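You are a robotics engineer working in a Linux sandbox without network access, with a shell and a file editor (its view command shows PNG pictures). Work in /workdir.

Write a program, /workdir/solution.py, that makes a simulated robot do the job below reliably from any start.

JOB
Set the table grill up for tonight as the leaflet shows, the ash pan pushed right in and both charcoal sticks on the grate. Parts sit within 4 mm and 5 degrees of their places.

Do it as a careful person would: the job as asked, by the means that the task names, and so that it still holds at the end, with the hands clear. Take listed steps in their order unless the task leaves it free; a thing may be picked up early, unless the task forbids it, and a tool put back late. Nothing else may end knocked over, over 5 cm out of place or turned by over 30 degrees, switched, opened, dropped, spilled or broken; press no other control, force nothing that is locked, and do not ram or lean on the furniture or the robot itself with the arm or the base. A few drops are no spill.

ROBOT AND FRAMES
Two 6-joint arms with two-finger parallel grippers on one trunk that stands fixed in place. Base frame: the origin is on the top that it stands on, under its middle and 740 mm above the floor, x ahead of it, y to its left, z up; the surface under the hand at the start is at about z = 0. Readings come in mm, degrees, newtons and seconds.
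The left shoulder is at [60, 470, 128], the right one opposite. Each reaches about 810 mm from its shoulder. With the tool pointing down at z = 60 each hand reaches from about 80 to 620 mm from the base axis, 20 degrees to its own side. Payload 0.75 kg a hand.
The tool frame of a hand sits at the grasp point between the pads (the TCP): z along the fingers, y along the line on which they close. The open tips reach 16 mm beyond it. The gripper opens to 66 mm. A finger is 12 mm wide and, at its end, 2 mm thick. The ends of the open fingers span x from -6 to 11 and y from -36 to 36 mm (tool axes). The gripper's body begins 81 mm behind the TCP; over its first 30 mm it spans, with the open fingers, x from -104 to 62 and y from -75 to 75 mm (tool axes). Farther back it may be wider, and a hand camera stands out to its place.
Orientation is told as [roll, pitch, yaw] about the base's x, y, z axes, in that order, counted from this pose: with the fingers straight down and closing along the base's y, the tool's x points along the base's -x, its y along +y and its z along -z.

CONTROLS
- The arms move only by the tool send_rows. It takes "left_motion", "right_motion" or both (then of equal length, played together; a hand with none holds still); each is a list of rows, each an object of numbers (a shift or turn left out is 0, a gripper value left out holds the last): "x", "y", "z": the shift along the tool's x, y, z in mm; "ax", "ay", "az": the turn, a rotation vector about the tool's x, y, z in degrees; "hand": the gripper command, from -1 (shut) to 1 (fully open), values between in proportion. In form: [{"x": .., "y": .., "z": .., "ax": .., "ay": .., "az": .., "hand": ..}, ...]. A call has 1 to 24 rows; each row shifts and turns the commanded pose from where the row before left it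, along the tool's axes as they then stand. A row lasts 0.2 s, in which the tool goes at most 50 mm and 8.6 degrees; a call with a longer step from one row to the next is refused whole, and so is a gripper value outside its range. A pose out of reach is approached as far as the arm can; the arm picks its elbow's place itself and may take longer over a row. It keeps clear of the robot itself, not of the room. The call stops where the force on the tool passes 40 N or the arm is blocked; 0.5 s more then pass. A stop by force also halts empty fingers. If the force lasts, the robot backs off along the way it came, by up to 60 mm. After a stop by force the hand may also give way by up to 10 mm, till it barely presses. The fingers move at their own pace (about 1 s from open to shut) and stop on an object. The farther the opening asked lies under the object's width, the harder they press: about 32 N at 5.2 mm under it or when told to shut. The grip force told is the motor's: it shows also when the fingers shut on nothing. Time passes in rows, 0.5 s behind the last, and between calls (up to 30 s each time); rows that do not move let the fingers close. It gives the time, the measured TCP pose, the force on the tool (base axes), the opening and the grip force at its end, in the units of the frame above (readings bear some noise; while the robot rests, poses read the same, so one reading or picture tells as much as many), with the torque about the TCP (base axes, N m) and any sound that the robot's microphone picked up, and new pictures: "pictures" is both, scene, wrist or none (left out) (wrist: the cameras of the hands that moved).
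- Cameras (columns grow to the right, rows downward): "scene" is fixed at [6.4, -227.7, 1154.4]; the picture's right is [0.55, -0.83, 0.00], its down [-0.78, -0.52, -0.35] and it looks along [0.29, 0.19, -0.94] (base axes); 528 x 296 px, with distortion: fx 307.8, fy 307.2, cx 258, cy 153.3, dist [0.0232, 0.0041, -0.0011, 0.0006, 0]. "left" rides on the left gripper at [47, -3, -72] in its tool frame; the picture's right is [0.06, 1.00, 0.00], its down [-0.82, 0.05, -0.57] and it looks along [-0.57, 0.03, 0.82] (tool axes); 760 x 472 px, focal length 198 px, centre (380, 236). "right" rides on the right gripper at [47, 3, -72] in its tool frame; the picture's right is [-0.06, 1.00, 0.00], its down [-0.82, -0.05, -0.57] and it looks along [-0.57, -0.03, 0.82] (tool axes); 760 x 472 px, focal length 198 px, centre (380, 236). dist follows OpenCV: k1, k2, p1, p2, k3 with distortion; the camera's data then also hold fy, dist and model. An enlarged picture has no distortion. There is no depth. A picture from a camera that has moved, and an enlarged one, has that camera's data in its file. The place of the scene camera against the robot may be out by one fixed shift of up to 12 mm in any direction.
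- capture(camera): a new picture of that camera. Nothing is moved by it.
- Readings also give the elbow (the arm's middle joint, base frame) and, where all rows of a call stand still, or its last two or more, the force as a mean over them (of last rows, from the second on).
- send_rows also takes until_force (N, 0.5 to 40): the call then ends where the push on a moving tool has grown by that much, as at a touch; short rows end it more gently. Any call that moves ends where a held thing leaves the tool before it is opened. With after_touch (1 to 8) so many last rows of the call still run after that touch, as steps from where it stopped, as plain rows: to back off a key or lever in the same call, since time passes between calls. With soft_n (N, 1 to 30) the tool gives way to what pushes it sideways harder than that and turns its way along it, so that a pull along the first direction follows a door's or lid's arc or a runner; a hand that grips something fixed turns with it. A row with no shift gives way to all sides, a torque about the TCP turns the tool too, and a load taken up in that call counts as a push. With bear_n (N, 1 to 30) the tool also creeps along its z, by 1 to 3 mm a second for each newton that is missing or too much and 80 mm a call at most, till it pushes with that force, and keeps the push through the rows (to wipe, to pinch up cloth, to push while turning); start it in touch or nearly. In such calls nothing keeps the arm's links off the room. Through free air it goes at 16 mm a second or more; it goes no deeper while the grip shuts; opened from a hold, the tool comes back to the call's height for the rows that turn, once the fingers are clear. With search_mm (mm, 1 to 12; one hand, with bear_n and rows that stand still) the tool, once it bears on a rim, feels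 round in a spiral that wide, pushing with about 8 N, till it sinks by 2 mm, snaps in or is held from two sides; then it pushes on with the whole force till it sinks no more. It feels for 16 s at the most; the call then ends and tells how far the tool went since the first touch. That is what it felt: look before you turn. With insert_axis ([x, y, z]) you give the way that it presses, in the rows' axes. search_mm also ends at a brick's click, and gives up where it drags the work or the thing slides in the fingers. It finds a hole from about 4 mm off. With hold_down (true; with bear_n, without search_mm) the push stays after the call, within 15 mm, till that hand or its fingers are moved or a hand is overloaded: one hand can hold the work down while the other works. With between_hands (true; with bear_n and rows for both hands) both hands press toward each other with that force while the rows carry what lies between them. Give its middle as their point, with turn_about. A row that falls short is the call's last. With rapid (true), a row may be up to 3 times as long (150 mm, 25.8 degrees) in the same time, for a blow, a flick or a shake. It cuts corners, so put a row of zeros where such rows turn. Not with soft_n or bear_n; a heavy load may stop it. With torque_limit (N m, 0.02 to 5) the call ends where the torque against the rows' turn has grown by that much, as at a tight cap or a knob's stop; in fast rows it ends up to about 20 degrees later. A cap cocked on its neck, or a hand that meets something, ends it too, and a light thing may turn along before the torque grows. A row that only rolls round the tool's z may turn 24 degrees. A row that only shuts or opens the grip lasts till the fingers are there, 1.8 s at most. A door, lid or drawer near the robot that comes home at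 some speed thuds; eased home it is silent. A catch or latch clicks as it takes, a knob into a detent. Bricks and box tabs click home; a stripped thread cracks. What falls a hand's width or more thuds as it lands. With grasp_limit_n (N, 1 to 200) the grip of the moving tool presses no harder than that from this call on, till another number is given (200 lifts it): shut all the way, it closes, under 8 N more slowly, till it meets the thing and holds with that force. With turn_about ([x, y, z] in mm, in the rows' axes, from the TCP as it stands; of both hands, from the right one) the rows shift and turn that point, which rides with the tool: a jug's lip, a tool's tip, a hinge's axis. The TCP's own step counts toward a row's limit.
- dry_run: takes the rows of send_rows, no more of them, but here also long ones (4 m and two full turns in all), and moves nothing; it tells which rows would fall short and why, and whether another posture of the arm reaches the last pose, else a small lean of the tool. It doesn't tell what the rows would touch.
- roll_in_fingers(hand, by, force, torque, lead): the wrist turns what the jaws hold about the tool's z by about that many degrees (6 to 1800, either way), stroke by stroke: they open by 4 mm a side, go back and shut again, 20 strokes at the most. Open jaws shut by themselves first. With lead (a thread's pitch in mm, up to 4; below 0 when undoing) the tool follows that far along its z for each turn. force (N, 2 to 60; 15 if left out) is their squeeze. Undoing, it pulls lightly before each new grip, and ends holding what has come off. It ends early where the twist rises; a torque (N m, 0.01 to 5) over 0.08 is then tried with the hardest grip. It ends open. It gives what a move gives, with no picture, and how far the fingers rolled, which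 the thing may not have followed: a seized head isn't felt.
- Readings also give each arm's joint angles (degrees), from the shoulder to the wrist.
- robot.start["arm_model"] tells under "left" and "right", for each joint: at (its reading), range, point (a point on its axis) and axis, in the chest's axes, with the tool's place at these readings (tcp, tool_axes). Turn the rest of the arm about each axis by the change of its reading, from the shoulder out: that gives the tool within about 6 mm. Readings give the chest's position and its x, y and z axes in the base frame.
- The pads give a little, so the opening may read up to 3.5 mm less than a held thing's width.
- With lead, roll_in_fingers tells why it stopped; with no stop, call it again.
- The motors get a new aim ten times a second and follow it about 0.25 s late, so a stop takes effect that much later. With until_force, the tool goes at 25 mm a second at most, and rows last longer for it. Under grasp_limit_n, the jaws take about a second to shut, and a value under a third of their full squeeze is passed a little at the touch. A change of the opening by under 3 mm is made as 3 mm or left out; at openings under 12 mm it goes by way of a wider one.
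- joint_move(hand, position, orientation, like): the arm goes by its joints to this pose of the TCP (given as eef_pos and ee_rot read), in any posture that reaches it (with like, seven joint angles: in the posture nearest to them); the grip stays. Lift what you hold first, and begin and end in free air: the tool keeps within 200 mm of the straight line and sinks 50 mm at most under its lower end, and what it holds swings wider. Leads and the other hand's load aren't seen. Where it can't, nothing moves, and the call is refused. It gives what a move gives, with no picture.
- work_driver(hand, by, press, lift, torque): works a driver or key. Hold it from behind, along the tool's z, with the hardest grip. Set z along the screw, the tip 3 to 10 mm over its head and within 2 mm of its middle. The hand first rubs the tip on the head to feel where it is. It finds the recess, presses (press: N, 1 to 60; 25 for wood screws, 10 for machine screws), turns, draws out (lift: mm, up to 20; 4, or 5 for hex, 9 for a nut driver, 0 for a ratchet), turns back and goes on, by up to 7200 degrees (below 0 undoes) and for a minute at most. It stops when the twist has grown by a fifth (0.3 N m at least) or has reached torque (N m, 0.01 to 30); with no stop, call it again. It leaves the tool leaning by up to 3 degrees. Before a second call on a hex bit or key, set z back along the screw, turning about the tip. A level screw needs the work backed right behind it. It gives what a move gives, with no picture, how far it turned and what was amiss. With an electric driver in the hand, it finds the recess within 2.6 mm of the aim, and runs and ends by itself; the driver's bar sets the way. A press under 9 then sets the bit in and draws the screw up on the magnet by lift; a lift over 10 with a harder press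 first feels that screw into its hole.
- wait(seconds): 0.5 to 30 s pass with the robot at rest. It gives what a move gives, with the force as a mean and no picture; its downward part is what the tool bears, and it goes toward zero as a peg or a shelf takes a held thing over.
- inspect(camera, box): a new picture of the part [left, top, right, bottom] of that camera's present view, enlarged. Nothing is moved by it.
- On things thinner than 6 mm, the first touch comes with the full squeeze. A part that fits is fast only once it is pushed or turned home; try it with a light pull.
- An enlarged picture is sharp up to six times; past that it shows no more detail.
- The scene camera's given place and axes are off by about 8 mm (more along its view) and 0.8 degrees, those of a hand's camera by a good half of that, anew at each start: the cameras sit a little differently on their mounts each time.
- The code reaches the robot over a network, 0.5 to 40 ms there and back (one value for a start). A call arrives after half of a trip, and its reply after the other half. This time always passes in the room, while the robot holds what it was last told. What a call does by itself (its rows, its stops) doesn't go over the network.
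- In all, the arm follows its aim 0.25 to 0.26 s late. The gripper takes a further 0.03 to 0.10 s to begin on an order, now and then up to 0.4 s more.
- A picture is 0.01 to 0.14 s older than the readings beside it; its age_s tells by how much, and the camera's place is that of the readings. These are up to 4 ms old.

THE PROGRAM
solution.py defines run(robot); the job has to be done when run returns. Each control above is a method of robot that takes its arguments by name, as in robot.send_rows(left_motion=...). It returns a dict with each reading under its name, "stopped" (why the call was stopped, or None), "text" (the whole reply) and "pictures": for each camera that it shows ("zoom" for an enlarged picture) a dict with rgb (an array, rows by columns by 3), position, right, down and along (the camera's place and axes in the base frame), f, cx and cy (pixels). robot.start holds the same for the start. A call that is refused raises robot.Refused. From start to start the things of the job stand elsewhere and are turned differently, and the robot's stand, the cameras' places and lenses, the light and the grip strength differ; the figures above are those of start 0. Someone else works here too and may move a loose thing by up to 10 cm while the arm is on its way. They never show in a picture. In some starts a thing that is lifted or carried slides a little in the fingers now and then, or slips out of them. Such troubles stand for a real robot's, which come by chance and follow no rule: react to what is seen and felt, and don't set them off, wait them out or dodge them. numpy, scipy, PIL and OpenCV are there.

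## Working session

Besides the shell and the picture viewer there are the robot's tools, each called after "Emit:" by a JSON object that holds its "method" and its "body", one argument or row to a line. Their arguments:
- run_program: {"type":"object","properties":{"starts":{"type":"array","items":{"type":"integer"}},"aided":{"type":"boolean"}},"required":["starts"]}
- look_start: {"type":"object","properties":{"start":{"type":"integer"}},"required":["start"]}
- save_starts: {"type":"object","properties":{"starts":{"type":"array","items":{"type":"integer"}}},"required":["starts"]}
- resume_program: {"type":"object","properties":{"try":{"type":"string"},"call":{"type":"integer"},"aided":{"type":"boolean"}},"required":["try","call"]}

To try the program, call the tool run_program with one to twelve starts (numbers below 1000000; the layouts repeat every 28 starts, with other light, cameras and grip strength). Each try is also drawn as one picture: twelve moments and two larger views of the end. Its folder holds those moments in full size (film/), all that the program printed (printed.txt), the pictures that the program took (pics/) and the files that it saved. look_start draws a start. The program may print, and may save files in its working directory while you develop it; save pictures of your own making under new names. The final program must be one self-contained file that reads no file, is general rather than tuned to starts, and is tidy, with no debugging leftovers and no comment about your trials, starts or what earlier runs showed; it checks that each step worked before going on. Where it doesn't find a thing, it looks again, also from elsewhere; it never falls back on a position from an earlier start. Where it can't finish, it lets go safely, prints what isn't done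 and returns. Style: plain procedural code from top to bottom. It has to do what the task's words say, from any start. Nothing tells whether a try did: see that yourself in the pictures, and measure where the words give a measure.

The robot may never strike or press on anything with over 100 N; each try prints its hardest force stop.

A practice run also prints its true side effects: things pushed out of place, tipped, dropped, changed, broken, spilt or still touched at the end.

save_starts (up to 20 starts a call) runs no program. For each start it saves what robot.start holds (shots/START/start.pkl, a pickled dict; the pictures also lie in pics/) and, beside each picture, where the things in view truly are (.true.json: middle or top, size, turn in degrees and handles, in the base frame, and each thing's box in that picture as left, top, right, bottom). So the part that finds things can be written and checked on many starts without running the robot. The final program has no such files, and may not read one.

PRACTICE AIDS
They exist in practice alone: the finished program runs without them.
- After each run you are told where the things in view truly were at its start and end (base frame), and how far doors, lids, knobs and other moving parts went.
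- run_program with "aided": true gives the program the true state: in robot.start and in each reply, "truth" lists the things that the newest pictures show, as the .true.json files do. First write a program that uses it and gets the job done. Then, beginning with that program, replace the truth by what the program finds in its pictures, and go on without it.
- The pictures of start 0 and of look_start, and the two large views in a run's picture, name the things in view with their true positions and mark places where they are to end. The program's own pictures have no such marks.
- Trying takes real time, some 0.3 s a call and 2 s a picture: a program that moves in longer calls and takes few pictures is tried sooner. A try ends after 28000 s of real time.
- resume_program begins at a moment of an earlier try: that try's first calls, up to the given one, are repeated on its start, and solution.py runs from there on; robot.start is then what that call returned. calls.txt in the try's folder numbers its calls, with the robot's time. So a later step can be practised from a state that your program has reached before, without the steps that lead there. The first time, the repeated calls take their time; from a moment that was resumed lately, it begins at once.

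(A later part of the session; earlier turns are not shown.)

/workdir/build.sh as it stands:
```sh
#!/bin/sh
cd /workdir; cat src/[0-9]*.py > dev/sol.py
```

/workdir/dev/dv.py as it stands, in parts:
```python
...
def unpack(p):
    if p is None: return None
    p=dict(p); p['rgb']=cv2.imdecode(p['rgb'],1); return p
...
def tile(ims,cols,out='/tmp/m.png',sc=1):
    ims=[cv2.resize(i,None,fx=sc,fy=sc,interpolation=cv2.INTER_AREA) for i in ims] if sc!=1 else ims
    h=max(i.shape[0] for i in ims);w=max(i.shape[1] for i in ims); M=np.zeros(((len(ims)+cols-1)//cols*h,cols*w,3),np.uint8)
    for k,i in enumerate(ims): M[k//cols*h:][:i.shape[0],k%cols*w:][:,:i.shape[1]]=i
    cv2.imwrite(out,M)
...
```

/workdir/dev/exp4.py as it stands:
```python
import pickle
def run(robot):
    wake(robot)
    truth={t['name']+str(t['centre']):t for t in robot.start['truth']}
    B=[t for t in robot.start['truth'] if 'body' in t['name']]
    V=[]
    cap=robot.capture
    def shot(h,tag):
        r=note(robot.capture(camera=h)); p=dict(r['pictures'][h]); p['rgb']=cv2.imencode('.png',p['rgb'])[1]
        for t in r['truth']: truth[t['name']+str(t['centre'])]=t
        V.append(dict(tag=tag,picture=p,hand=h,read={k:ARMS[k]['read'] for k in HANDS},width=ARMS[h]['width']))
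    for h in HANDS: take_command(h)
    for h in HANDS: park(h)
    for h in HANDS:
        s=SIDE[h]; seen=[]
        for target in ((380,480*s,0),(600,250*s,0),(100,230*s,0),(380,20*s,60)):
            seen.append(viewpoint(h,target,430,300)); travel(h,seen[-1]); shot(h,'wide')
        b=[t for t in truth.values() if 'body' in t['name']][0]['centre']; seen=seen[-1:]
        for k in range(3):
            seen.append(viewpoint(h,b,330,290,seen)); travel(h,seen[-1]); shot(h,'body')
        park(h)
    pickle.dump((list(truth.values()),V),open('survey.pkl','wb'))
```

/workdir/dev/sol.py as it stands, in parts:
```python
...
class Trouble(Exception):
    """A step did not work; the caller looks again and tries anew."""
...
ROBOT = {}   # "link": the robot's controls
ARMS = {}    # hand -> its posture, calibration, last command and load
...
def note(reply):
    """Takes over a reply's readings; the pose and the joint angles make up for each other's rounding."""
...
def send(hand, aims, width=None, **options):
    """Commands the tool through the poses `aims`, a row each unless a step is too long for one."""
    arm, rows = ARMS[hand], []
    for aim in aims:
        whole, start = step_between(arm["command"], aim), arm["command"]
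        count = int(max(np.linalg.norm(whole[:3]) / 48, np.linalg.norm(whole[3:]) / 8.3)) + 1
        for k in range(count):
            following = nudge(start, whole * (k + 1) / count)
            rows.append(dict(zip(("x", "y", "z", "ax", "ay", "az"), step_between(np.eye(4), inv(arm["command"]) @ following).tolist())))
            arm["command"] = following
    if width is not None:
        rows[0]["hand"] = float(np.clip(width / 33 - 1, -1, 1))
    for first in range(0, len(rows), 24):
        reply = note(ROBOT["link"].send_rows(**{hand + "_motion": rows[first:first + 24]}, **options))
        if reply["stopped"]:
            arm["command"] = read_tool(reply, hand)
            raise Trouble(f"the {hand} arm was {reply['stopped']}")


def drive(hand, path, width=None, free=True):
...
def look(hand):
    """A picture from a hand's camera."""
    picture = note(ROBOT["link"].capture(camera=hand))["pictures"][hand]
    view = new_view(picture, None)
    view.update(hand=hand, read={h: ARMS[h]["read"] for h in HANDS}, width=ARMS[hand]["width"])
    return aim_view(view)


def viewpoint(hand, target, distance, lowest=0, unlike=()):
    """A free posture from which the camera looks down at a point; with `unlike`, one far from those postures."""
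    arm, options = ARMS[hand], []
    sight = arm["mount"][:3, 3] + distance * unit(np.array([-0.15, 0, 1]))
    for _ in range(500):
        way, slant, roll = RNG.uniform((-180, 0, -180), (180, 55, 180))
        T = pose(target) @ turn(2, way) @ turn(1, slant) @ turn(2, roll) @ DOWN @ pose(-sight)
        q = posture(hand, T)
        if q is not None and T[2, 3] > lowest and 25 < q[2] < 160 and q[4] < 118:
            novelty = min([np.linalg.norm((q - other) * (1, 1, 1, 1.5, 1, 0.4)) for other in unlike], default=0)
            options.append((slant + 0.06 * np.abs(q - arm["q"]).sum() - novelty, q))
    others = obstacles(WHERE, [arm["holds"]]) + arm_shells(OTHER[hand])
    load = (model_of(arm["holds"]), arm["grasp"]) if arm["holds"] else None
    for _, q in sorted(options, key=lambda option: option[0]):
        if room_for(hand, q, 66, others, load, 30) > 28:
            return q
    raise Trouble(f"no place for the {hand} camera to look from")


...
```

Emit:
{"method": "run_program", "body": {
  "starts": [28,29,30,31,32,33,34,35,36,37,38,39],
  "aided": true
}}

```text
start 28: the program crashed; ended at 15 s after 7 calls; force stops 0; side effects: none; picture: runs/013_start28/film.png
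truly, at the start (base frame, mm): table grill body middle [182.0, 87.0, 73.0], turned -92.0 degrees; ash pan middle [132.0, -275.0, 17.0], turned 145.0 degrees; fire grate middle [491.0, 63.0, 20.0], turned -159.0 degrees; charcoal stick middle [224.0, -108.0, 16.0], turned -104.0 degrees; steel rail middle [324.0, -89.0, 7.0], turned 103.0 degrees; charcoal stick middle [251.0, -451.0, 16.0], turned -154.0 degrees; steel rail middle [397.0, -183.0, 7.0], turned -82.0 degrees; wind guard middle [519.0, -202.0, 30.0], turned -63.0 degrees; grill rack middle [264.0, 373.0, 12.0], turned -124.0 degrees; leaflet middle [586.0, 434.0, 133.0], turned -82.0 degrees
truly, at the end (base frame, mm): table grill body middle [182.0, 87.0, 73.0], turned -92.0 degrees; ash pan middle [132.0, -275.0, 17.0], turned 145.0 degrees; fire grate middle [491.0, 63.0, 20.0], turned -159.0 degrees; charcoal stick middle [224.0, -108.0, 16.0], turned -104.0 degrees; steel rail middle [324.0, -89.0, 7.0], turned 103.0 degrees; charcoal stick middle [251.0, -451.0, 16.0], turned -154.0 degrees; steel rail middle [397.0, -183.0, 7.0], turned -82.0 degrees; wind guard middle [519.0, -202.0, 30.0], turned -63.0 degrees; grill rack middle [264.0, 373.0, 12.0], turned -124.0 degrees; leaflet middle [586.0, 434.0, 133.0], turned -82.0 degrees
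Traceback (most recent call last):
  File "solution.py", line 839, in run
    seen.append(viewpoint(h,target,430,300)); travel(h,seen[-1]); shot(h,'wide')
                                                                  ~~~~^^^^^^^^^^
  File "solution.py", line 831, in shot
    r=note(robot.capture(camera=h)); p=dict(r['pictures'][h]); p['rgb']=cv2.imencode('.png',p['rgb'])[1]
  File "solution.py", line 677, in note
    joints = np.delete(reply[hand + "_joint angles"], 2)
                       ~~~~~^^^^^^^^^^^^^^^^^^^^^^^^
KeyError: 'left_joint angles'

start 29: the program crashed; ended at 12 s after 6 calls; force stops 0; side effects: none; picture: runs/013_start29/film.png
truly, at the start (base frame, mm): table grill body middle [241.0, 20.0, 73.0], turned 122.0 degrees; ash pan middle [289.0, -291.0, 17.0], turned -87.0 degrees; fire grate middle [505.0, 283.0, 20.0], turned -89.0 degrees; charcoal stick middle [224.0, -182.0, 16.0], turned -82.0 degrees; steel rail middle [521.0, 30.0, 7.0], turned 149.0 degrees; charcoal stick middle [342.0, -461.0, 16.0], turned 118.0 degrees; steel rail middle [419.0, -244.0, 7.0], turned -102.0 degrees; wind guard middle [623.0, -246.0, 30.0], turned -119.0 degrees; grill rack middle [305.0, 361.0, 12.0], turned 151.0 degrees
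truly, at the end (base frame, mm): table grill body middle [241.0, 20.0, 73.0], turned 122.0 degrees; ash pan middle [289.0, -291.0, 17.0], turned -87.0 degrees; fire grate middle [505.0, 283.0, 20.0], turned -89.0 degrees; charcoal stick middle [224.0, -182.0, 16.0], turned -82.0 degrees; steel rail middle [521.0, 30.0, 7.0], turned 149.0 degrees; charcoal stick middle [342.0, -461.0, 16.0], turned 118.0 degrees; steel rail middle [419.0, -244.0, 7.0], turned -102.0 degrees; wind guard middle [623.0, -246.0, 30.0], turned -119.0 degrees; grill rack middle [305.0, 361.0, 12.0], turned 151.0 degrees; leaflet middle [675.0, 422.0, 133.0], turned -91.0 degrees
Traceback (most recent call last):
  File "solution.py", line 839, in run
    seen.append(viewpoint(h,target,430,300)); travel(h,seen[-1]); shot(h,'wide')
                                                                  ~~~~^^^^^^^^^^
  File "solution.py", line 831, in shot
    r=note(robot.capture(camera=h)); p=dict(r['pictures'][h]); p['rgb']=cv2.imencode('.png',p['rgb'])[1]
  File "solution.py", line 677, in note
    joints = np.delete(reply[hand + "_joint angles"], 2)
                       ~~~~~^^^^^^^^^^^^^^^^^^^^^^^^
KeyError: 'left_joint angles'

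start 30: the program crashed; ended at 14 s after 6 calls; force stops 0; side effects: none; picture: runs/013_start30/film.png
truly, at the start (base frame, mm): table grill body middle [556.0, -102.0, 73.0], turned 30.0 degrees; ash pan middle [300.0, -395.0, 17.0], turned -98.0 degrees; fire grate middle [471.0, 225.0, 20.0], turned -85.0 degrees; charcoal stick middle [194.0, -217.0, 16.0], turned -89.0 degrees; steel rail middle [332.0, -77.0, 7.0], turned -99.0 degrees; charcoal stick middle [239.0, -608.0, 16.0], turned 66.0 degrees; steel rail middle [650.0, -376.0, 7.0], turned -130.0 degrees; wind guard middle [500.0, -408.0, 30.0], turned -88.0 degrees; grill rack middle [205.0, 206.0, 12.0], turned -58.0 degrees; leaflet middle [655.0, 257.0, 133.0], turned -92.0 degrees
truly, at the end (base frame, mm): table grill body middle [556.0, -102.0, 73.0], turned 30.0 degrees; ash pan middle [300.0, -395.0, 17.0], turned -98.0 degrees; fire grate middle [471.0, 225.0, 20.0], turned -85.0 degrees; charcoal stick middle [194.0, -217.0, 16.0], turned -89.0 degrees; steel rail middle [332.0, -77.0, 7.0], turned -99.0 degrees; charcoal stick middle [239.0, -608.0, 16.0], turned 66.0 degrees; steel rail middle [650.0, -376.0, 7.0], turned -130.0 degrees; wind guard middle [500.0, -408.0, 30.0], turned -88.0 degrees; grill rack middle [205.0, 206.0, 12.0], turned -58.0 degrees
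Traceback (most recent call last):
  File "solution.py", line 839, in run
    seen.append(viewpoint(h,target,430,300)); travel(h,seen[-1]); shot(h,'wide')
                                                                  ~~~~^^^^^^^^^^
  File "solution.py", line 831, in shot
    r=note(robot.capture(camera=h)); p=dict(r['pictures'][h]); p['rgb']=cv2.imencode('.png',p['rgb'])[1]
  File "solution.py", line 677, in note
    joints = np.delete(reply[hand + "_joint angles"], 2)
                       ~~~~~^^^^^^^^^^^^^^^^^^^^^^^^
KeyError: 'left_joint angles'

start 31: the program crashed; ended at 14 s after 7 calls; force stops 0; side effects: none; picture: runs/013_start31/film.png
truly, at the start (base frame, mm): table grill body middle [499.0, 115.0, 73.0], turned 177.0 degrees; ash pan middle [171.0, -251.0, 17.0], turned -100.0 degrees; fire grate middle [462.0, 334.0, 20.0], turned -93.0 degrees; charcoal stick middle [279.0, -132.0, 16.0], turned 99.0 degrees; steel rail middle [258.0, 26.0, 7.0], turned -55.0 degrees; charcoal stick middle [271.0, -432.0, 16.0], turned 22.0 degrees; steel rail middle [415.0, -267.0, 7.0], turned -86.0 degrees; wind guard middle [552.0, -189.0, 30.0], turned -78.0 degrees; grill rack middle [277.0, 346.0, 12.0], turned -5.0 degrees; leaflet middle [629.0, 430.0, 133.0], turned -90.0 degrees
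truly, at the end (base frame, mm): table grill body middle [499.0, 115.0, 73.0], turned 177.0 degrees; ash pan middle [171.0, -251.0, 17.0], turned -100.0 degrees; fire grate middle [462.0, 334.0, 20.0], turned -93.0 degrees; charcoal stick middle [279.0, -132.0, 16.0], turned 99.0 degrees; steel rail middle [258.0, 26.0, 7.0], turned -55.0 degrees; charcoal stick middle [271.0, -432.0, 16.0], turned 22.0 degrees; steel rail middle [415.0, -267.0, 7.0], turned -86.0 degrees; wind guard middle [552.0, -189.0, 30.0], turned -78.0 degrees; grill rack middle [277.0, 346.0, 12.0], turned -5.0 degrees; leaflet middle [629.0, 430.0, 133.0], turned -90.0 degrees
Traceback (most recent call last):
  File "solution.py", line 839, in run
    seen.append(viewpoint(h,target,430,300)); travel(h,seen[-1]); shot(h,'wide')
                                                                  ~~~~^^^^^^^^^^
  File "solution.py", line 831, in shot
    r=note(robot.capture(camera=h)); p=dict(r['pictures'][h]); p['rgb']=cv2.imencode('.png',p['rgb'])[1]
  File "solution.py", line 677, in note
    joints = np.delete(reply[hand + "_joint angles"], 2)
                       ~~~~~^^^^^^^^^^^^^^^^^^^^^^^^
KeyError: 'left_joint angles'

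start 32: the program crashed; ended at 15 s after 6 calls; force stops 0; side effects: none; picture: runs/013_start32/film.png
truly, at the start (base frame, mm): table grill body middle [578.0, -90.0, 73.0], turned 152.0 degrees; ash pan middle [279.0, -402.0, 17.0], turned -92.0 degrees; fire grate middle [475.0, 243.0, 20.0], turned 80.0 degrees; charcoal stick middle [315.0, -250.0, 16.0], turned -123.0 degrees; steel rail middle [394.0, -324.0, 7.0], turned -94.0 degrees; charcoal stick middle [318.0, -574.0, 16.0], turned -3.0 degrees; steel rail middle [452.0, -419.0, 7.0], turned 85.0 degrees; wind guard middle [563.0, -388.0, 30.0], turned -75.0 degrees; grill rack middle [232.0, 101.0, 12.0], turned -49.0 degrees; leaflet middle [674.0, 281.0, 133.0], turned -89.0 degrees
truly, at the end (base frame, mm): table grill body middle [578.0, -90.0, 73.0], turned 152.0 degrees; ash pan middle [279.0, -402.0, 17.0], turned -92.0 degrees; fire grate middle [475.0, 243.0, 20.0], turned 80.0 degrees; charcoal stick middle [315.0, -250.0, 16.0], turned -123.0 degrees; steel rail middle [394.0, -324.0, 7.0], turned -94.0 degrees; charcoal stick middle [318.0, -574.0, 16.0], turned -3.0 degrees; steel rail middle [452.0, -419.0, 7.0], turned 85.0 degrees; wind guard middle [563.0, -388.0, 30.0], turned -75.0 degrees; grill rack middle [232.0, 101.0, 12.0], turned -49.0 degrees
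Traceback (most recent call last):
  File "solution.py", line 839, in run
    seen.append(viewpoint(h,target,430,300)); travel(h,seen[-1]); shot(h,'wide')
                                                                  ~~~~^^^^^^^^^^
  File "solution.py", line 831, in shot
    r=note(robot.capture(camera=h)); p=dict(r['pictures'][h]); p['rgb']=cv2.imencode('.png',p['rgb'])[1]
  File "solution.py", line 677, in note
    joints = np.delete(reply[hand + "_joint angles"], 2)
                       ~~~~~^^^^^^^^^^^^^^^^^^^^^^^^
KeyError: 'left_joint angles'

start 33: the program crashed; ended at 15 s after 7 calls; force stops 0; side effects: none; picture: runs/013_start33/film.png
truly, at the start (base frame, mm): table grill body middle [297.0, -35.0, 73.0], turned -28.0 degrees; ash pan middle [240.0, -341.0, 17.0], turned -87.0 degrees; fire grate middle [454.0, 255.0, 20.0], turned -86.0 degrees; charcoal stick middle [181.0, -207.0, 16.0], turned -68.0 degrees; steel rail middle [357.0, -375.0, 7.0], turned -92.0 degrees; charcoal stick middle [260.0, -477.0, 16.0], turned 48.0 degrees; steel rail middle [396.0, -368.0, 7.0], turned -93.0 degrees; wind guard middle [493.0, -325.0, 30.0], turned -102.0 degrees; grill rack middle [210.0, 252.0, 12.0], turned -70.0 degrees
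truly, at the end (base frame, mm): table grill body middle [297.0, -35.0, 73.0], turned -28.0 degrees; ash pan middle [240.0, -341.0, 17.0], turned -87.0 degrees; fire grate middle [454.0, 255.0, 20.0], turned -86.0 degrees; charcoal stick middle [181.0, -207.0, 16.0], turned -68.0 degrees; steel rail middle [357.0, -375.0, 7.0], turned -92.0 degrees; charcoal stick middle [260.0, -477.0, 16.0], turned 48.0 degrees; steel rail middle [396.0, -368.0, 7.0], turned -93.0 degrees; wind guard middle [493.0, -325.0, 30.0], turned -102.0 degrees; grill rack middle [210.0, 252.0, 12.0], turned -70.0 degrees; leaflet middle [629.0, 330.0, 133.0], turned -90.0 degrees
Traceback (most recent call last):
  File "solution.py", line 839, in run
    seen.append(viewpoint(h,target,430,300)); travel(h,seen[-1]); shot(h,'wide')
                                                                  ~~~~^^^^^^^^^^
  File "solution.py", line 831, in shot
    r=note(robot.capture(camera=h)); p=dict(r['pictures'][h]); p['rgb']=cv2.imencode('.png',p['rgb'])[1]
  File "solution.py", line 677, in note
    joints = np.delete(reply[hand + "_joint angles"], 2)
                       ~~~~~^^^^^^^^^^^^^^^^^^^^^^^^
KeyError: 'left_joint angles'

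start 34: the program crashed; ended at 15 s after 7 calls; force stops 0; side effects: none; picture: runs/013_start34/film.png
truly, at the start (base frame, mm): table grill body middle [213.0, 34.0, 73.0], turned 155.0 degrees; ash pan middle [117.0, -298.0, 17.0], turned -103.0 degrees; fire grate middle [465.0, 270.0, 20.0], turned -92.0 degrees; charcoal stick middle [275.0, -195.0, 16.0], turned -111.0 degrees; steel rail middle [369.0, -244.0, 7.0], turned 102.0 degrees; charcoal stick middle [439.0, -429.0, 16.0], turned 111.0 degrees; steel rail middle [480.0, -159.0, 7.0], turned -64.0 degrees; wind guard middle [617.0, -254.0, 30.0], turned -96.0 degrees; grill rack middle [242.0, 278.0, 12.0], turned -173.0 degrees; leaflet middle [667.0, 283.0, 133.0], turned -90.0 degrees
truly, at the end (base frame, mm): table grill body middle [213.0, 34.0, 73.0], turned 155.0 degrees; ash pan middle [117.0, -298.0, 17.0], turned -103.0 degrees; fire grate middle [465.0, 270.0, 20.0], turned -92.0 degrees; charcoal stick middle [275.0, -195.0, 16.0], turned -111.0 degrees; steel rail middle [369.0, -244.0, 7.0], turned 102.0 degrees; charcoal stick middle [439.0, -429.0, 16.0], turned 111.0 degrees; steel rail middle [480.0, -159.0, 7.0], turned -64.0 degrees; wind guard middle [617.0, -254.0, 30.0], turned -96.0 degrees; grill rack middle [242.0, 278.0, 12.0], turned -173.0 degrees
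Traceback (most recent call last):
  File "solution.py", line 839, in run
    seen.append(viewpoint(h,target,430,300)); travel(h,seen[-1]); shot(h,'wide')
                                                                  ~~~~^^^^^^^^^^
  File "solution.py", line 831, in shot
    r=note(robot.capture(camera=h)); p=dict(r['pictures'][h]); p['rgb']=cv2.imencode('.png',p['rgb'])[1]
  File "solution.py", line 677, in note
    joints = np.delete(reply[hand + "_joint angles"], 2)
                       ~~~~~^^^^^^^^^^^^^^^^^^^^^^^^
KeyError: 'left_joint angles'

start 35: the program crashed; ended at 14 s after 6 calls; force stops 0; side effects: none; picture: runs/013_start35/film.png
truly, at the start (base frame, mm): table grill body middle [391.0, -74.0, 73.0], turned -11.0 degrees; ash pan middle [227.0, -345.0, 17.0], turned -99.0 degrees; fire grate middle [458.0, 288.0, 20.0], turned 92.0 degrees; charcoal stick middle [138.0, -191.0, 16.0], turned -88.0 degrees; steel rail middle [356.0, -334.0, 7.0], turned -92.0 degrees; charcoal stick middle [228.0, -548.0, 16.0], turned 0.0 degrees; steel rail middle [428.0, -341.0, 7.0], turned -91.0 degrees; wind guard middle [533.0, -355.0, 30.0], turned -112.0 degrees; grill rack middle [212.0, 283.0, 12.0], turned -79.0 degrees; leaflet middle [629.0, 330.0, 133.0], turned -90.0 degrees
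truly, at the end (base frame, mm): table grill body middle [391.0, -74.0, 73.0], turned -11.0 degrees; ash pan middle [227.0, -345.0, 17.0], turned -99.0 degrees; fire grate middle [458.0, 288.0, 20.0], turned 92.0 degrees; charcoal stick middle [138.0, -191.0, 16.0], turned -88.0 degrees; steel rail middle [356.0, -334.0, 7.0], turned -92.0 degrees; charcoal stick middle [228.0, -548.0, 16.0], turned 0.0 degrees; steel rail middle [428.0, -341.0, 7.0], turned -91.0 degrees; wind guard middle [533.0, -355.0, 30.0], turned -112.0 degrees; grill rack middle [212.0, 283.0, 12.0], turned -79.0 degrees; leaflet middle [629.0, 330.0, 133.0], turned -90.0 degrees
Traceback (most recent call last):
  File "solution.py", line 839, in run
    seen.append(viewpoint(h,target,430,300)); travel(h,seen[-1]); shot(h,'wide')
                                                                  ~~~~^^^^^^^^^^
  File "solution.py", line 831, in shot
    r=note(robot.capture(camera=h)); p=dict(r['pictures'][h]); p['rgb']=cv2.imencode('.png',p['rgb'])[1]
  File "solution.py", line 677, in note
    joints = np.delete(reply[hand + "_joint angles"], 2)
                       ~~~~~^^^^^^^^^^^^^^^^^^^^^^^^
KeyError: 'left_joint angles'

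start 36: the program crashed; ended at 14 s after 6 calls; force stops 0; side effects: none; picture: runs/013_start36/film.png
truly, at the start (base frame, mm): table grill body middle [409.0, 6.0, 73.0], turned 117.0 degrees; ash pan middle [-35.0, -232.0, 17.0], turned 19.0 degrees; fire grate middle [412.0, 292.0, 20.0], turned -90.0 degrees; charcoal stick middle [153.0, -139.0, 16.0], turned -116.0 degrees; steel rail middle [259.0, -159.0, 7.0], turned -88.0 degrees; charcoal stick middle [223.0, -444.0, 16.0], turned 102.0 degrees; steel rail middle [367.0, -281.0, 7.0], turned -96.0 degrees; wind guard middle [466.0, -292.0, 30.0], turned -80.0 degrees; grill rack middle [240.0, 276.0, 12.0], turned 179.0 degrees; leaflet middle [576.0, 396.0, 133.0], turned -90.0 degrees
truly, at the end (base frame, mm): table grill body middle [409.0, 6.0, 73.0], turned 117.0 degrees; ash pan middle [-35.0, -232.0, 17.0], turned 19.0 degrees; fire grate middle [412.0, 292.0, 20.0], turned -90.0 degrees; charcoal stick middle [153.0, -139.0, 16.0], turned -116.0 degrees; steel rail middle [259.0, -159.0, 7.0], turned -88.0 degrees; charcoal stick middle [223.0, -444.0, 16.0], turned 102.0 degrees; steel rail middle [367.0, -281.0, 7.0], turned -96.0 degrees; wind guard middle [466.0, -292.0, 30.0], turned -80.0 degrees; grill rack middle [240.0, 276.0, 12.0], turned 179.0 degrees; leaflet middle [576.0, 396.0, 133.0], turned -90.0 degrees
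Traceback (most recent call last):
  File "solution.py", line 839, in run
    seen.append(viewpoint(h,target,430,300)); travel(h,seen[-1]); shot(h,'wide')
                                                                  ~~~~^^^^^^^^^^
  File "solution.py", line 831, in shot
    r=note(robot.capture(camera=h)); p=dict(r['pictures'][h]); p['rgb']=cv2.imencode('.png',p['rgb'])[1]
  File "solution.py", line 677, in note
    joints = np.delete(reply[hand + "_joint angles"], 2)
                       ~~~~~^^^^^^^^^^^^^^^^^^^^^^^^
KeyError: 'left_joint angles'

start 37: the program crashed; ended at 14 s after 6 calls; force stops 0; side effects: none; picture: runs/013_start37/film.png
truly, at the start (base frame, mm): table grill body middle [514.0, -64.0, 73.0], turned 25.0 degrees; ash pan middle [236.0, -346.0, 17.0], turned -97.0 degrees; fire grate middle [482.0, 264.0, 20.0], turned -73.0 degrees; charcoal stick middle [194.0, -226.0, 16.0], turned -102.0 degrees; steel rail middle [407.0, -361.0, 7.0], turned -88.0 degrees; charcoal stick middle [342.0, -579.0, 16.0], turned -35.0 degrees; steel rail middle [469.0, -373.0, 7.0], turned -91.0 degrees; wind guard middle [586.0, -335.0, 30.0], turned -75.0 degrees; grill rack middle [134.0, 201.0, 12.0], turned 156.0 degrees
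truly, at the end (base frame, mm): table grill body middle [514.0, -64.0, 73.0], turned 25.0 degrees; ash pan middle [236.0, -346.0, 17.0], turned -97.0 degrees; fire grate middle [482.0, 264.0, 20.0], turned -73.0 degrees; charcoal stick middle [194.0, -226.0, 16.0], turned -102.0 degrees; steel rail middle [407.0, -361.0, 7.0], turned -88.0 degrees; charcoal stick middle [342.0, -579.0, 16.0], turned -35.0 degrees; steel rail middle [469.0, -373.0, 7.0], turned -91.0 degrees; wind guard middle [586.0, -335.0, 30.0], turned -75.0 degrees; grill rack middle [134.0, 201.0, 12.0], turned 156.0 degrees; leaflet middle [674.0, 347.0, 133.0], turned -89.0 degrees
Traceback (most recent call last):
  File "solution.py", line 839, in run
    seen.append(viewpoint(h,target,430,300)); travel(h,seen[-1]); shot(h,'wide')
                                                                  ~~~~^^^^^^^^^^
  File "solution.py", line 831, in shot
    r=note(robot.capture(camera=h)); p=dict(r['pictures'][h]); p['rgb']=cv2.imencode('.png',p['rgb'])[1]
  File "solution.py", line 677, in note
    joints = np.delete(reply[hand + "_joint angles"], 2)
                       ~~~~~^^^^^^^^^^^^^^^^^^^^^^^^
KeyError: 'left_joint angles'

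start 38: the program crashed; ended at 14 s after 7 calls; force stops 0; side effects: none; picture: runs/013_start38/film.png
truly, at the start (base frame, mm): table grill body middle [344.0, 89.0, 73.0], turned -86.0 degrees; ash pan middle [190.0, -228.0, 17.0], turned -89.0 degrees; fire grate middle [352.0, 437.0, 20.0], turned 168.0 degrees; charcoal stick middle [163.0, -32.0, 16.0], turned -78.0 degrees; steel rail middle [304.0, -214.0, 7.0], turned -83.0 degrees; charcoal stick middle [62.0, -121.0, 16.0], turned 15.0 degrees; steel rail middle [416.0, -175.0, 7.0], turned -92.0 degrees; wind guard middle [532.0, -113.0, 30.0], turned -75.0 degrees; grill rack middle [114.0, 206.0, 12.0], turned -83.0 degrees; leaflet middle [579.0, 480.0, 133.0], turned -90.0 degrees
truly, at the end (base frame, mm): table grill body middle [344.0, 89.0, 73.0], turned -86.0 degrees; ash pan middle [190.0, -228.0, 17.0], turned -89.0 degrees; fire grate middle [352.0, 437.0, 20.0], turned 168.0 degrees; charcoal stick middle [163.0, -32.0, 16.0], turned -78.0 degrees; steel rail middle [304.0, -214.0, 7.0], turned -83.0 degrees; charcoal stick middle [62.0, -121.0, 16.0], turned 15.0 degrees; steel rail middle [416.0, -175.0, 7.0], turned -92.0 degrees; wind guard middle [532.0, -113.0, 30.0], turned -75.0 degrees; grill rack middle [114.0, 206.0, 12.0], turned -83.0 degrees; leaflet middle [579.0, 480.0, 133.0], turned -90.0 degrees
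Traceback (most recent call last):
  File "solution.py", line 839, in run
    seen.append(viewpoint(h,target,430,300)); travel(h,seen[-1]); shot(h,'wide')
                                                                  ~~~~^^^^^^^^^^
  File "solution.py", line 831, in shot
    r=note(robot.capture(camera=h)); p=dict(r['pictures'][h]); p['rgb']=cv2.imencode('.png',p['rgb'])[1]
  File "solution.py", line 677, in note
    joints = np.delete(reply[hand + "_joint angles"], 2)
                       ~~~~~^^^^^^^^^^^^^^^^^^^^^^^^
KeyError: 'left_joint angles'

start 39: the program crashed; ended at 14 s after 6 calls; force stops 0; side effects: none; picture: runs/013_start39/film.png
truly, at the start (base frame, mm): table grill body middle [389.0, -17.0, 73.0], turned 179.0 degrees; ash pan middle [247.0, -336.0, 17.0], turned -99.0 degrees; fire grate middle [495.0, 236.0, 20.0], turned -87.0 degrees; charcoal stick middle [437.0, -267.0, 16.0], turned 5.0 degrees; steel rail middle [162.0, -141.0, 7.0], turned 127.0 degrees; charcoal stick middle [404.0, -374.0, 16.0], turned -13.0 degrees; steel rail middle [281.0, -549.0, 7.0], turned -162.0 degrees; wind guard middle [576.0, -327.0, 30.0], turned -105.0 degrees; grill rack middle [229.0, 258.0, 12.0], turned 9.0 degrees; leaflet middle [679.0, 280.0, 133.0], turned -90.0 degrees
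truly, at the end (base frame, mm): table grill body middle [389.0, -17.0, 73.0], turned 179.0 degrees; ash pan middle [247.0, -336.0, 17.0], turned -99.0 degrees; fire grate middle [495.0, 236.0, 20.0], turned -87.0 degrees; charcoal stick middle [437.0, -267.0, 16.0], turned 5.0 degrees; steel rail middle [162.0, -141.0, 7.0], turned 127.0 degrees; charcoal stick middle [404.0, -374.0, 16.0], turned -13.0 degrees; steel rail middle [281.0, -549.0, 7.0], turned -162.0 degrees; wind guard middle [576.0, -327.0, 30.0], turned -105.0 degrees; grill rack middle [229.0, 258.0, 12.0], turned 9.0 degrees
Traceback (most recent call last):
  File "solution.py", line 839, in run
    seen.append(viewpoint(h,target,430,300)); travel(h,seen[-1]); shot(h,'wide')
                                                                  ~~~~^^^^^^^^^^
  File "solution.py", line 831, in shot
    r=note(robot.capture(camera=h)); p=dict(r['pictures'][h]); p['rgb']=cv2.imencode('.png',p['rgb'])[1]
  File "solution.py", line 677, in note
    joints = np.delete(reply[hand + "_joint angles"], 2)
                       ~~~~~^^^^^^^^^^^^^^^^^^^^^^^^
KeyError: 'left_joint angles'
```

```bash
cd /workdir && python3 - <<'E'
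s=open('src/50_motion.py').read()
s=s.replace('''            raise Trouble(f"the {hand} arm was {reply['stopped']}")
''','''            raise Trouble(f"the {hand} arm was {reply['stopped']}")
    return reply
''')
open('src/50_motion.py','w').write(s)
s=open('src/60_look.py').read()
s=s.replace('''note(ROBOT["link"].capture(camera=hand))["pictures"][hand]''','''send(hand, [ARMS[hand]["command"]], pictures="wrist")["pictures"][hand]''')
open('src/60_look.py','w').write(s)
s=open('dev/exp4.py').read()
s=s.replace("note(robot.capture(camera=h))","send(h,[ARMS[h]['command']],pictures='wrist')")
open('dev/exp4.py','w').write(s)
E
rm -rf runs/013_*; ./build.sh; cat dev/sol.py dev/exp4.py > solution.py
```

```text
(no output)
```

Emit:
{"method": "run_program", "body": {
  "starts": [28],
  "aided": true
}}

```text
start 28: the program ran to its end; ended at 113 s after 43 calls; force stops 0; side effects: none; picture: runs/014_start28/film.png
truly, at the start (base frame, mm): table grill body middle [182.0, 87.0, 73.0], turned -92.0 degrees; ash pan middle [132.0, -275.0, 17.0], turned 145.0 degrees; fire grate middle [491.0, 63.0, 20.0], turned -159.0 degrees; charcoal stick middle [224.0, -108.0, 16.0], turned -104.0 degrees; steel rail middle [324.0, -89.0, 7.0], turned 103.0 degrees; charcoal stick middle [251.0, -451.0, 16.0], turned -154.0 degrees; steel rail middle [397.0, -183.0, 7.0], turned -82.0 degrees; wind guard middle [519.0, -202.0, 30.0], turned -63.0 degrees; grill rack middle [264.0, 373.0, 12.0], turned -124.0 degrees; leaflet middle [586.0, 434.0, 133.0], turned -82.0 degrees
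truly, at the end (base frame, mm): table grill body middle [182.0, 87.0, 73.0], turned -92.0 degrees; ash pan middle [132.0, -275.0, 17.0], turned 145.0 degrees; fire grate middle [491.0, 63.0, 20.0], turned -159.0 degrees; charcoal stick middle [224.0, -108.0, 16.0], turned -104.0 degrees; steel rail middle [324.0, -89.0, 7.0], turned 103.0 degrees; charcoal stick middle [251.0, -451.0, 16.0], turned -154.0 degrees; steel rail middle [397.0, -183.0, 7.0], turned -82.0 degrees; wind guard middle [519.0, -202.0, 30.0], turned -63.0 degrees; grill rack middle [264.0, 373.0, 12.0], turned -124.0 degrees; leaflet middle [586.0, 434.0, 133.0], turned -82.0 degrees
```

```bash
cd /workdir/dev && python3 - <<'E'
from dv import *
t,V=pickle.load(open('../runs/014_start28/survey.pkl','rb'))
tile([unpack(v['picture'])['rgb'][:,:,::-1] for v in V],4,sc=0.55)
E
```

```text
(no output)
```

View /tmp/m.png

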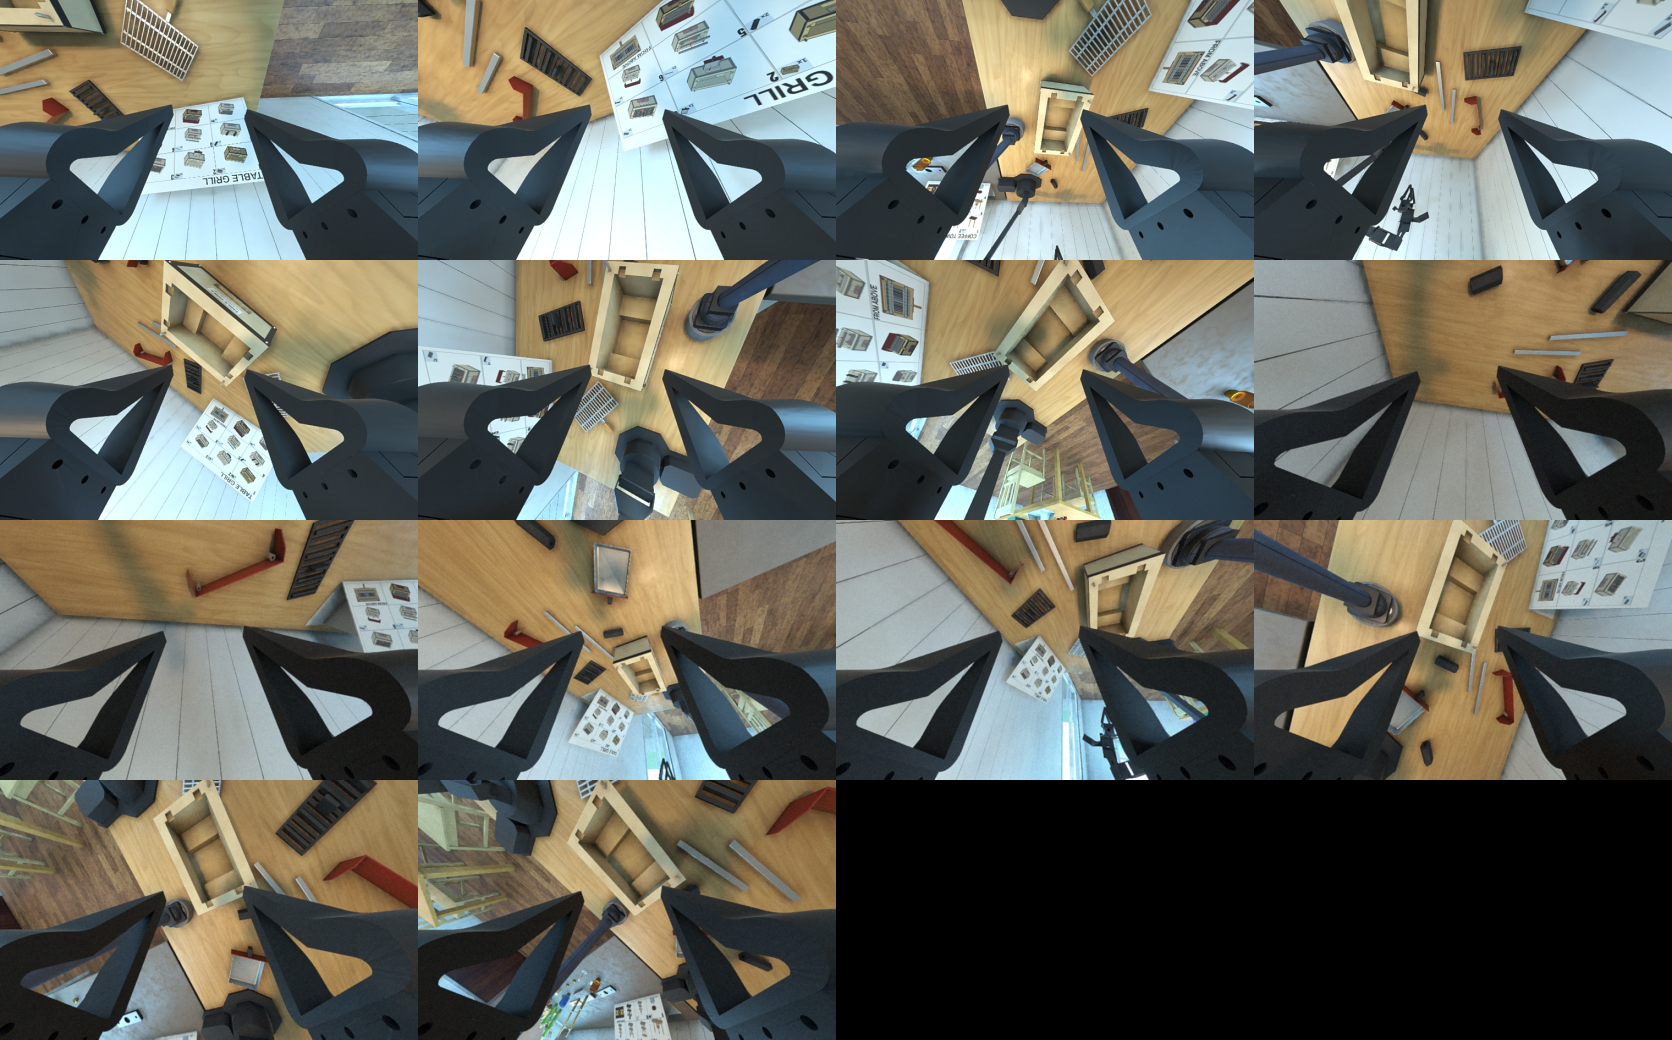

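```bash
cd /workdir && sed -i 's/unit(np.array(\[-0.15, 0, 1\]))/unit(np.array([-0.22, 0, 1]))/' src/60_look.py && sed -i 's/target,430,300/target,460,310/; s/b,330,290/b,350,300/' dev/exp4.py && ./build.sh; cat dev/sol.py dev/exp4.py > solution.py
```

```text
(no output)
```

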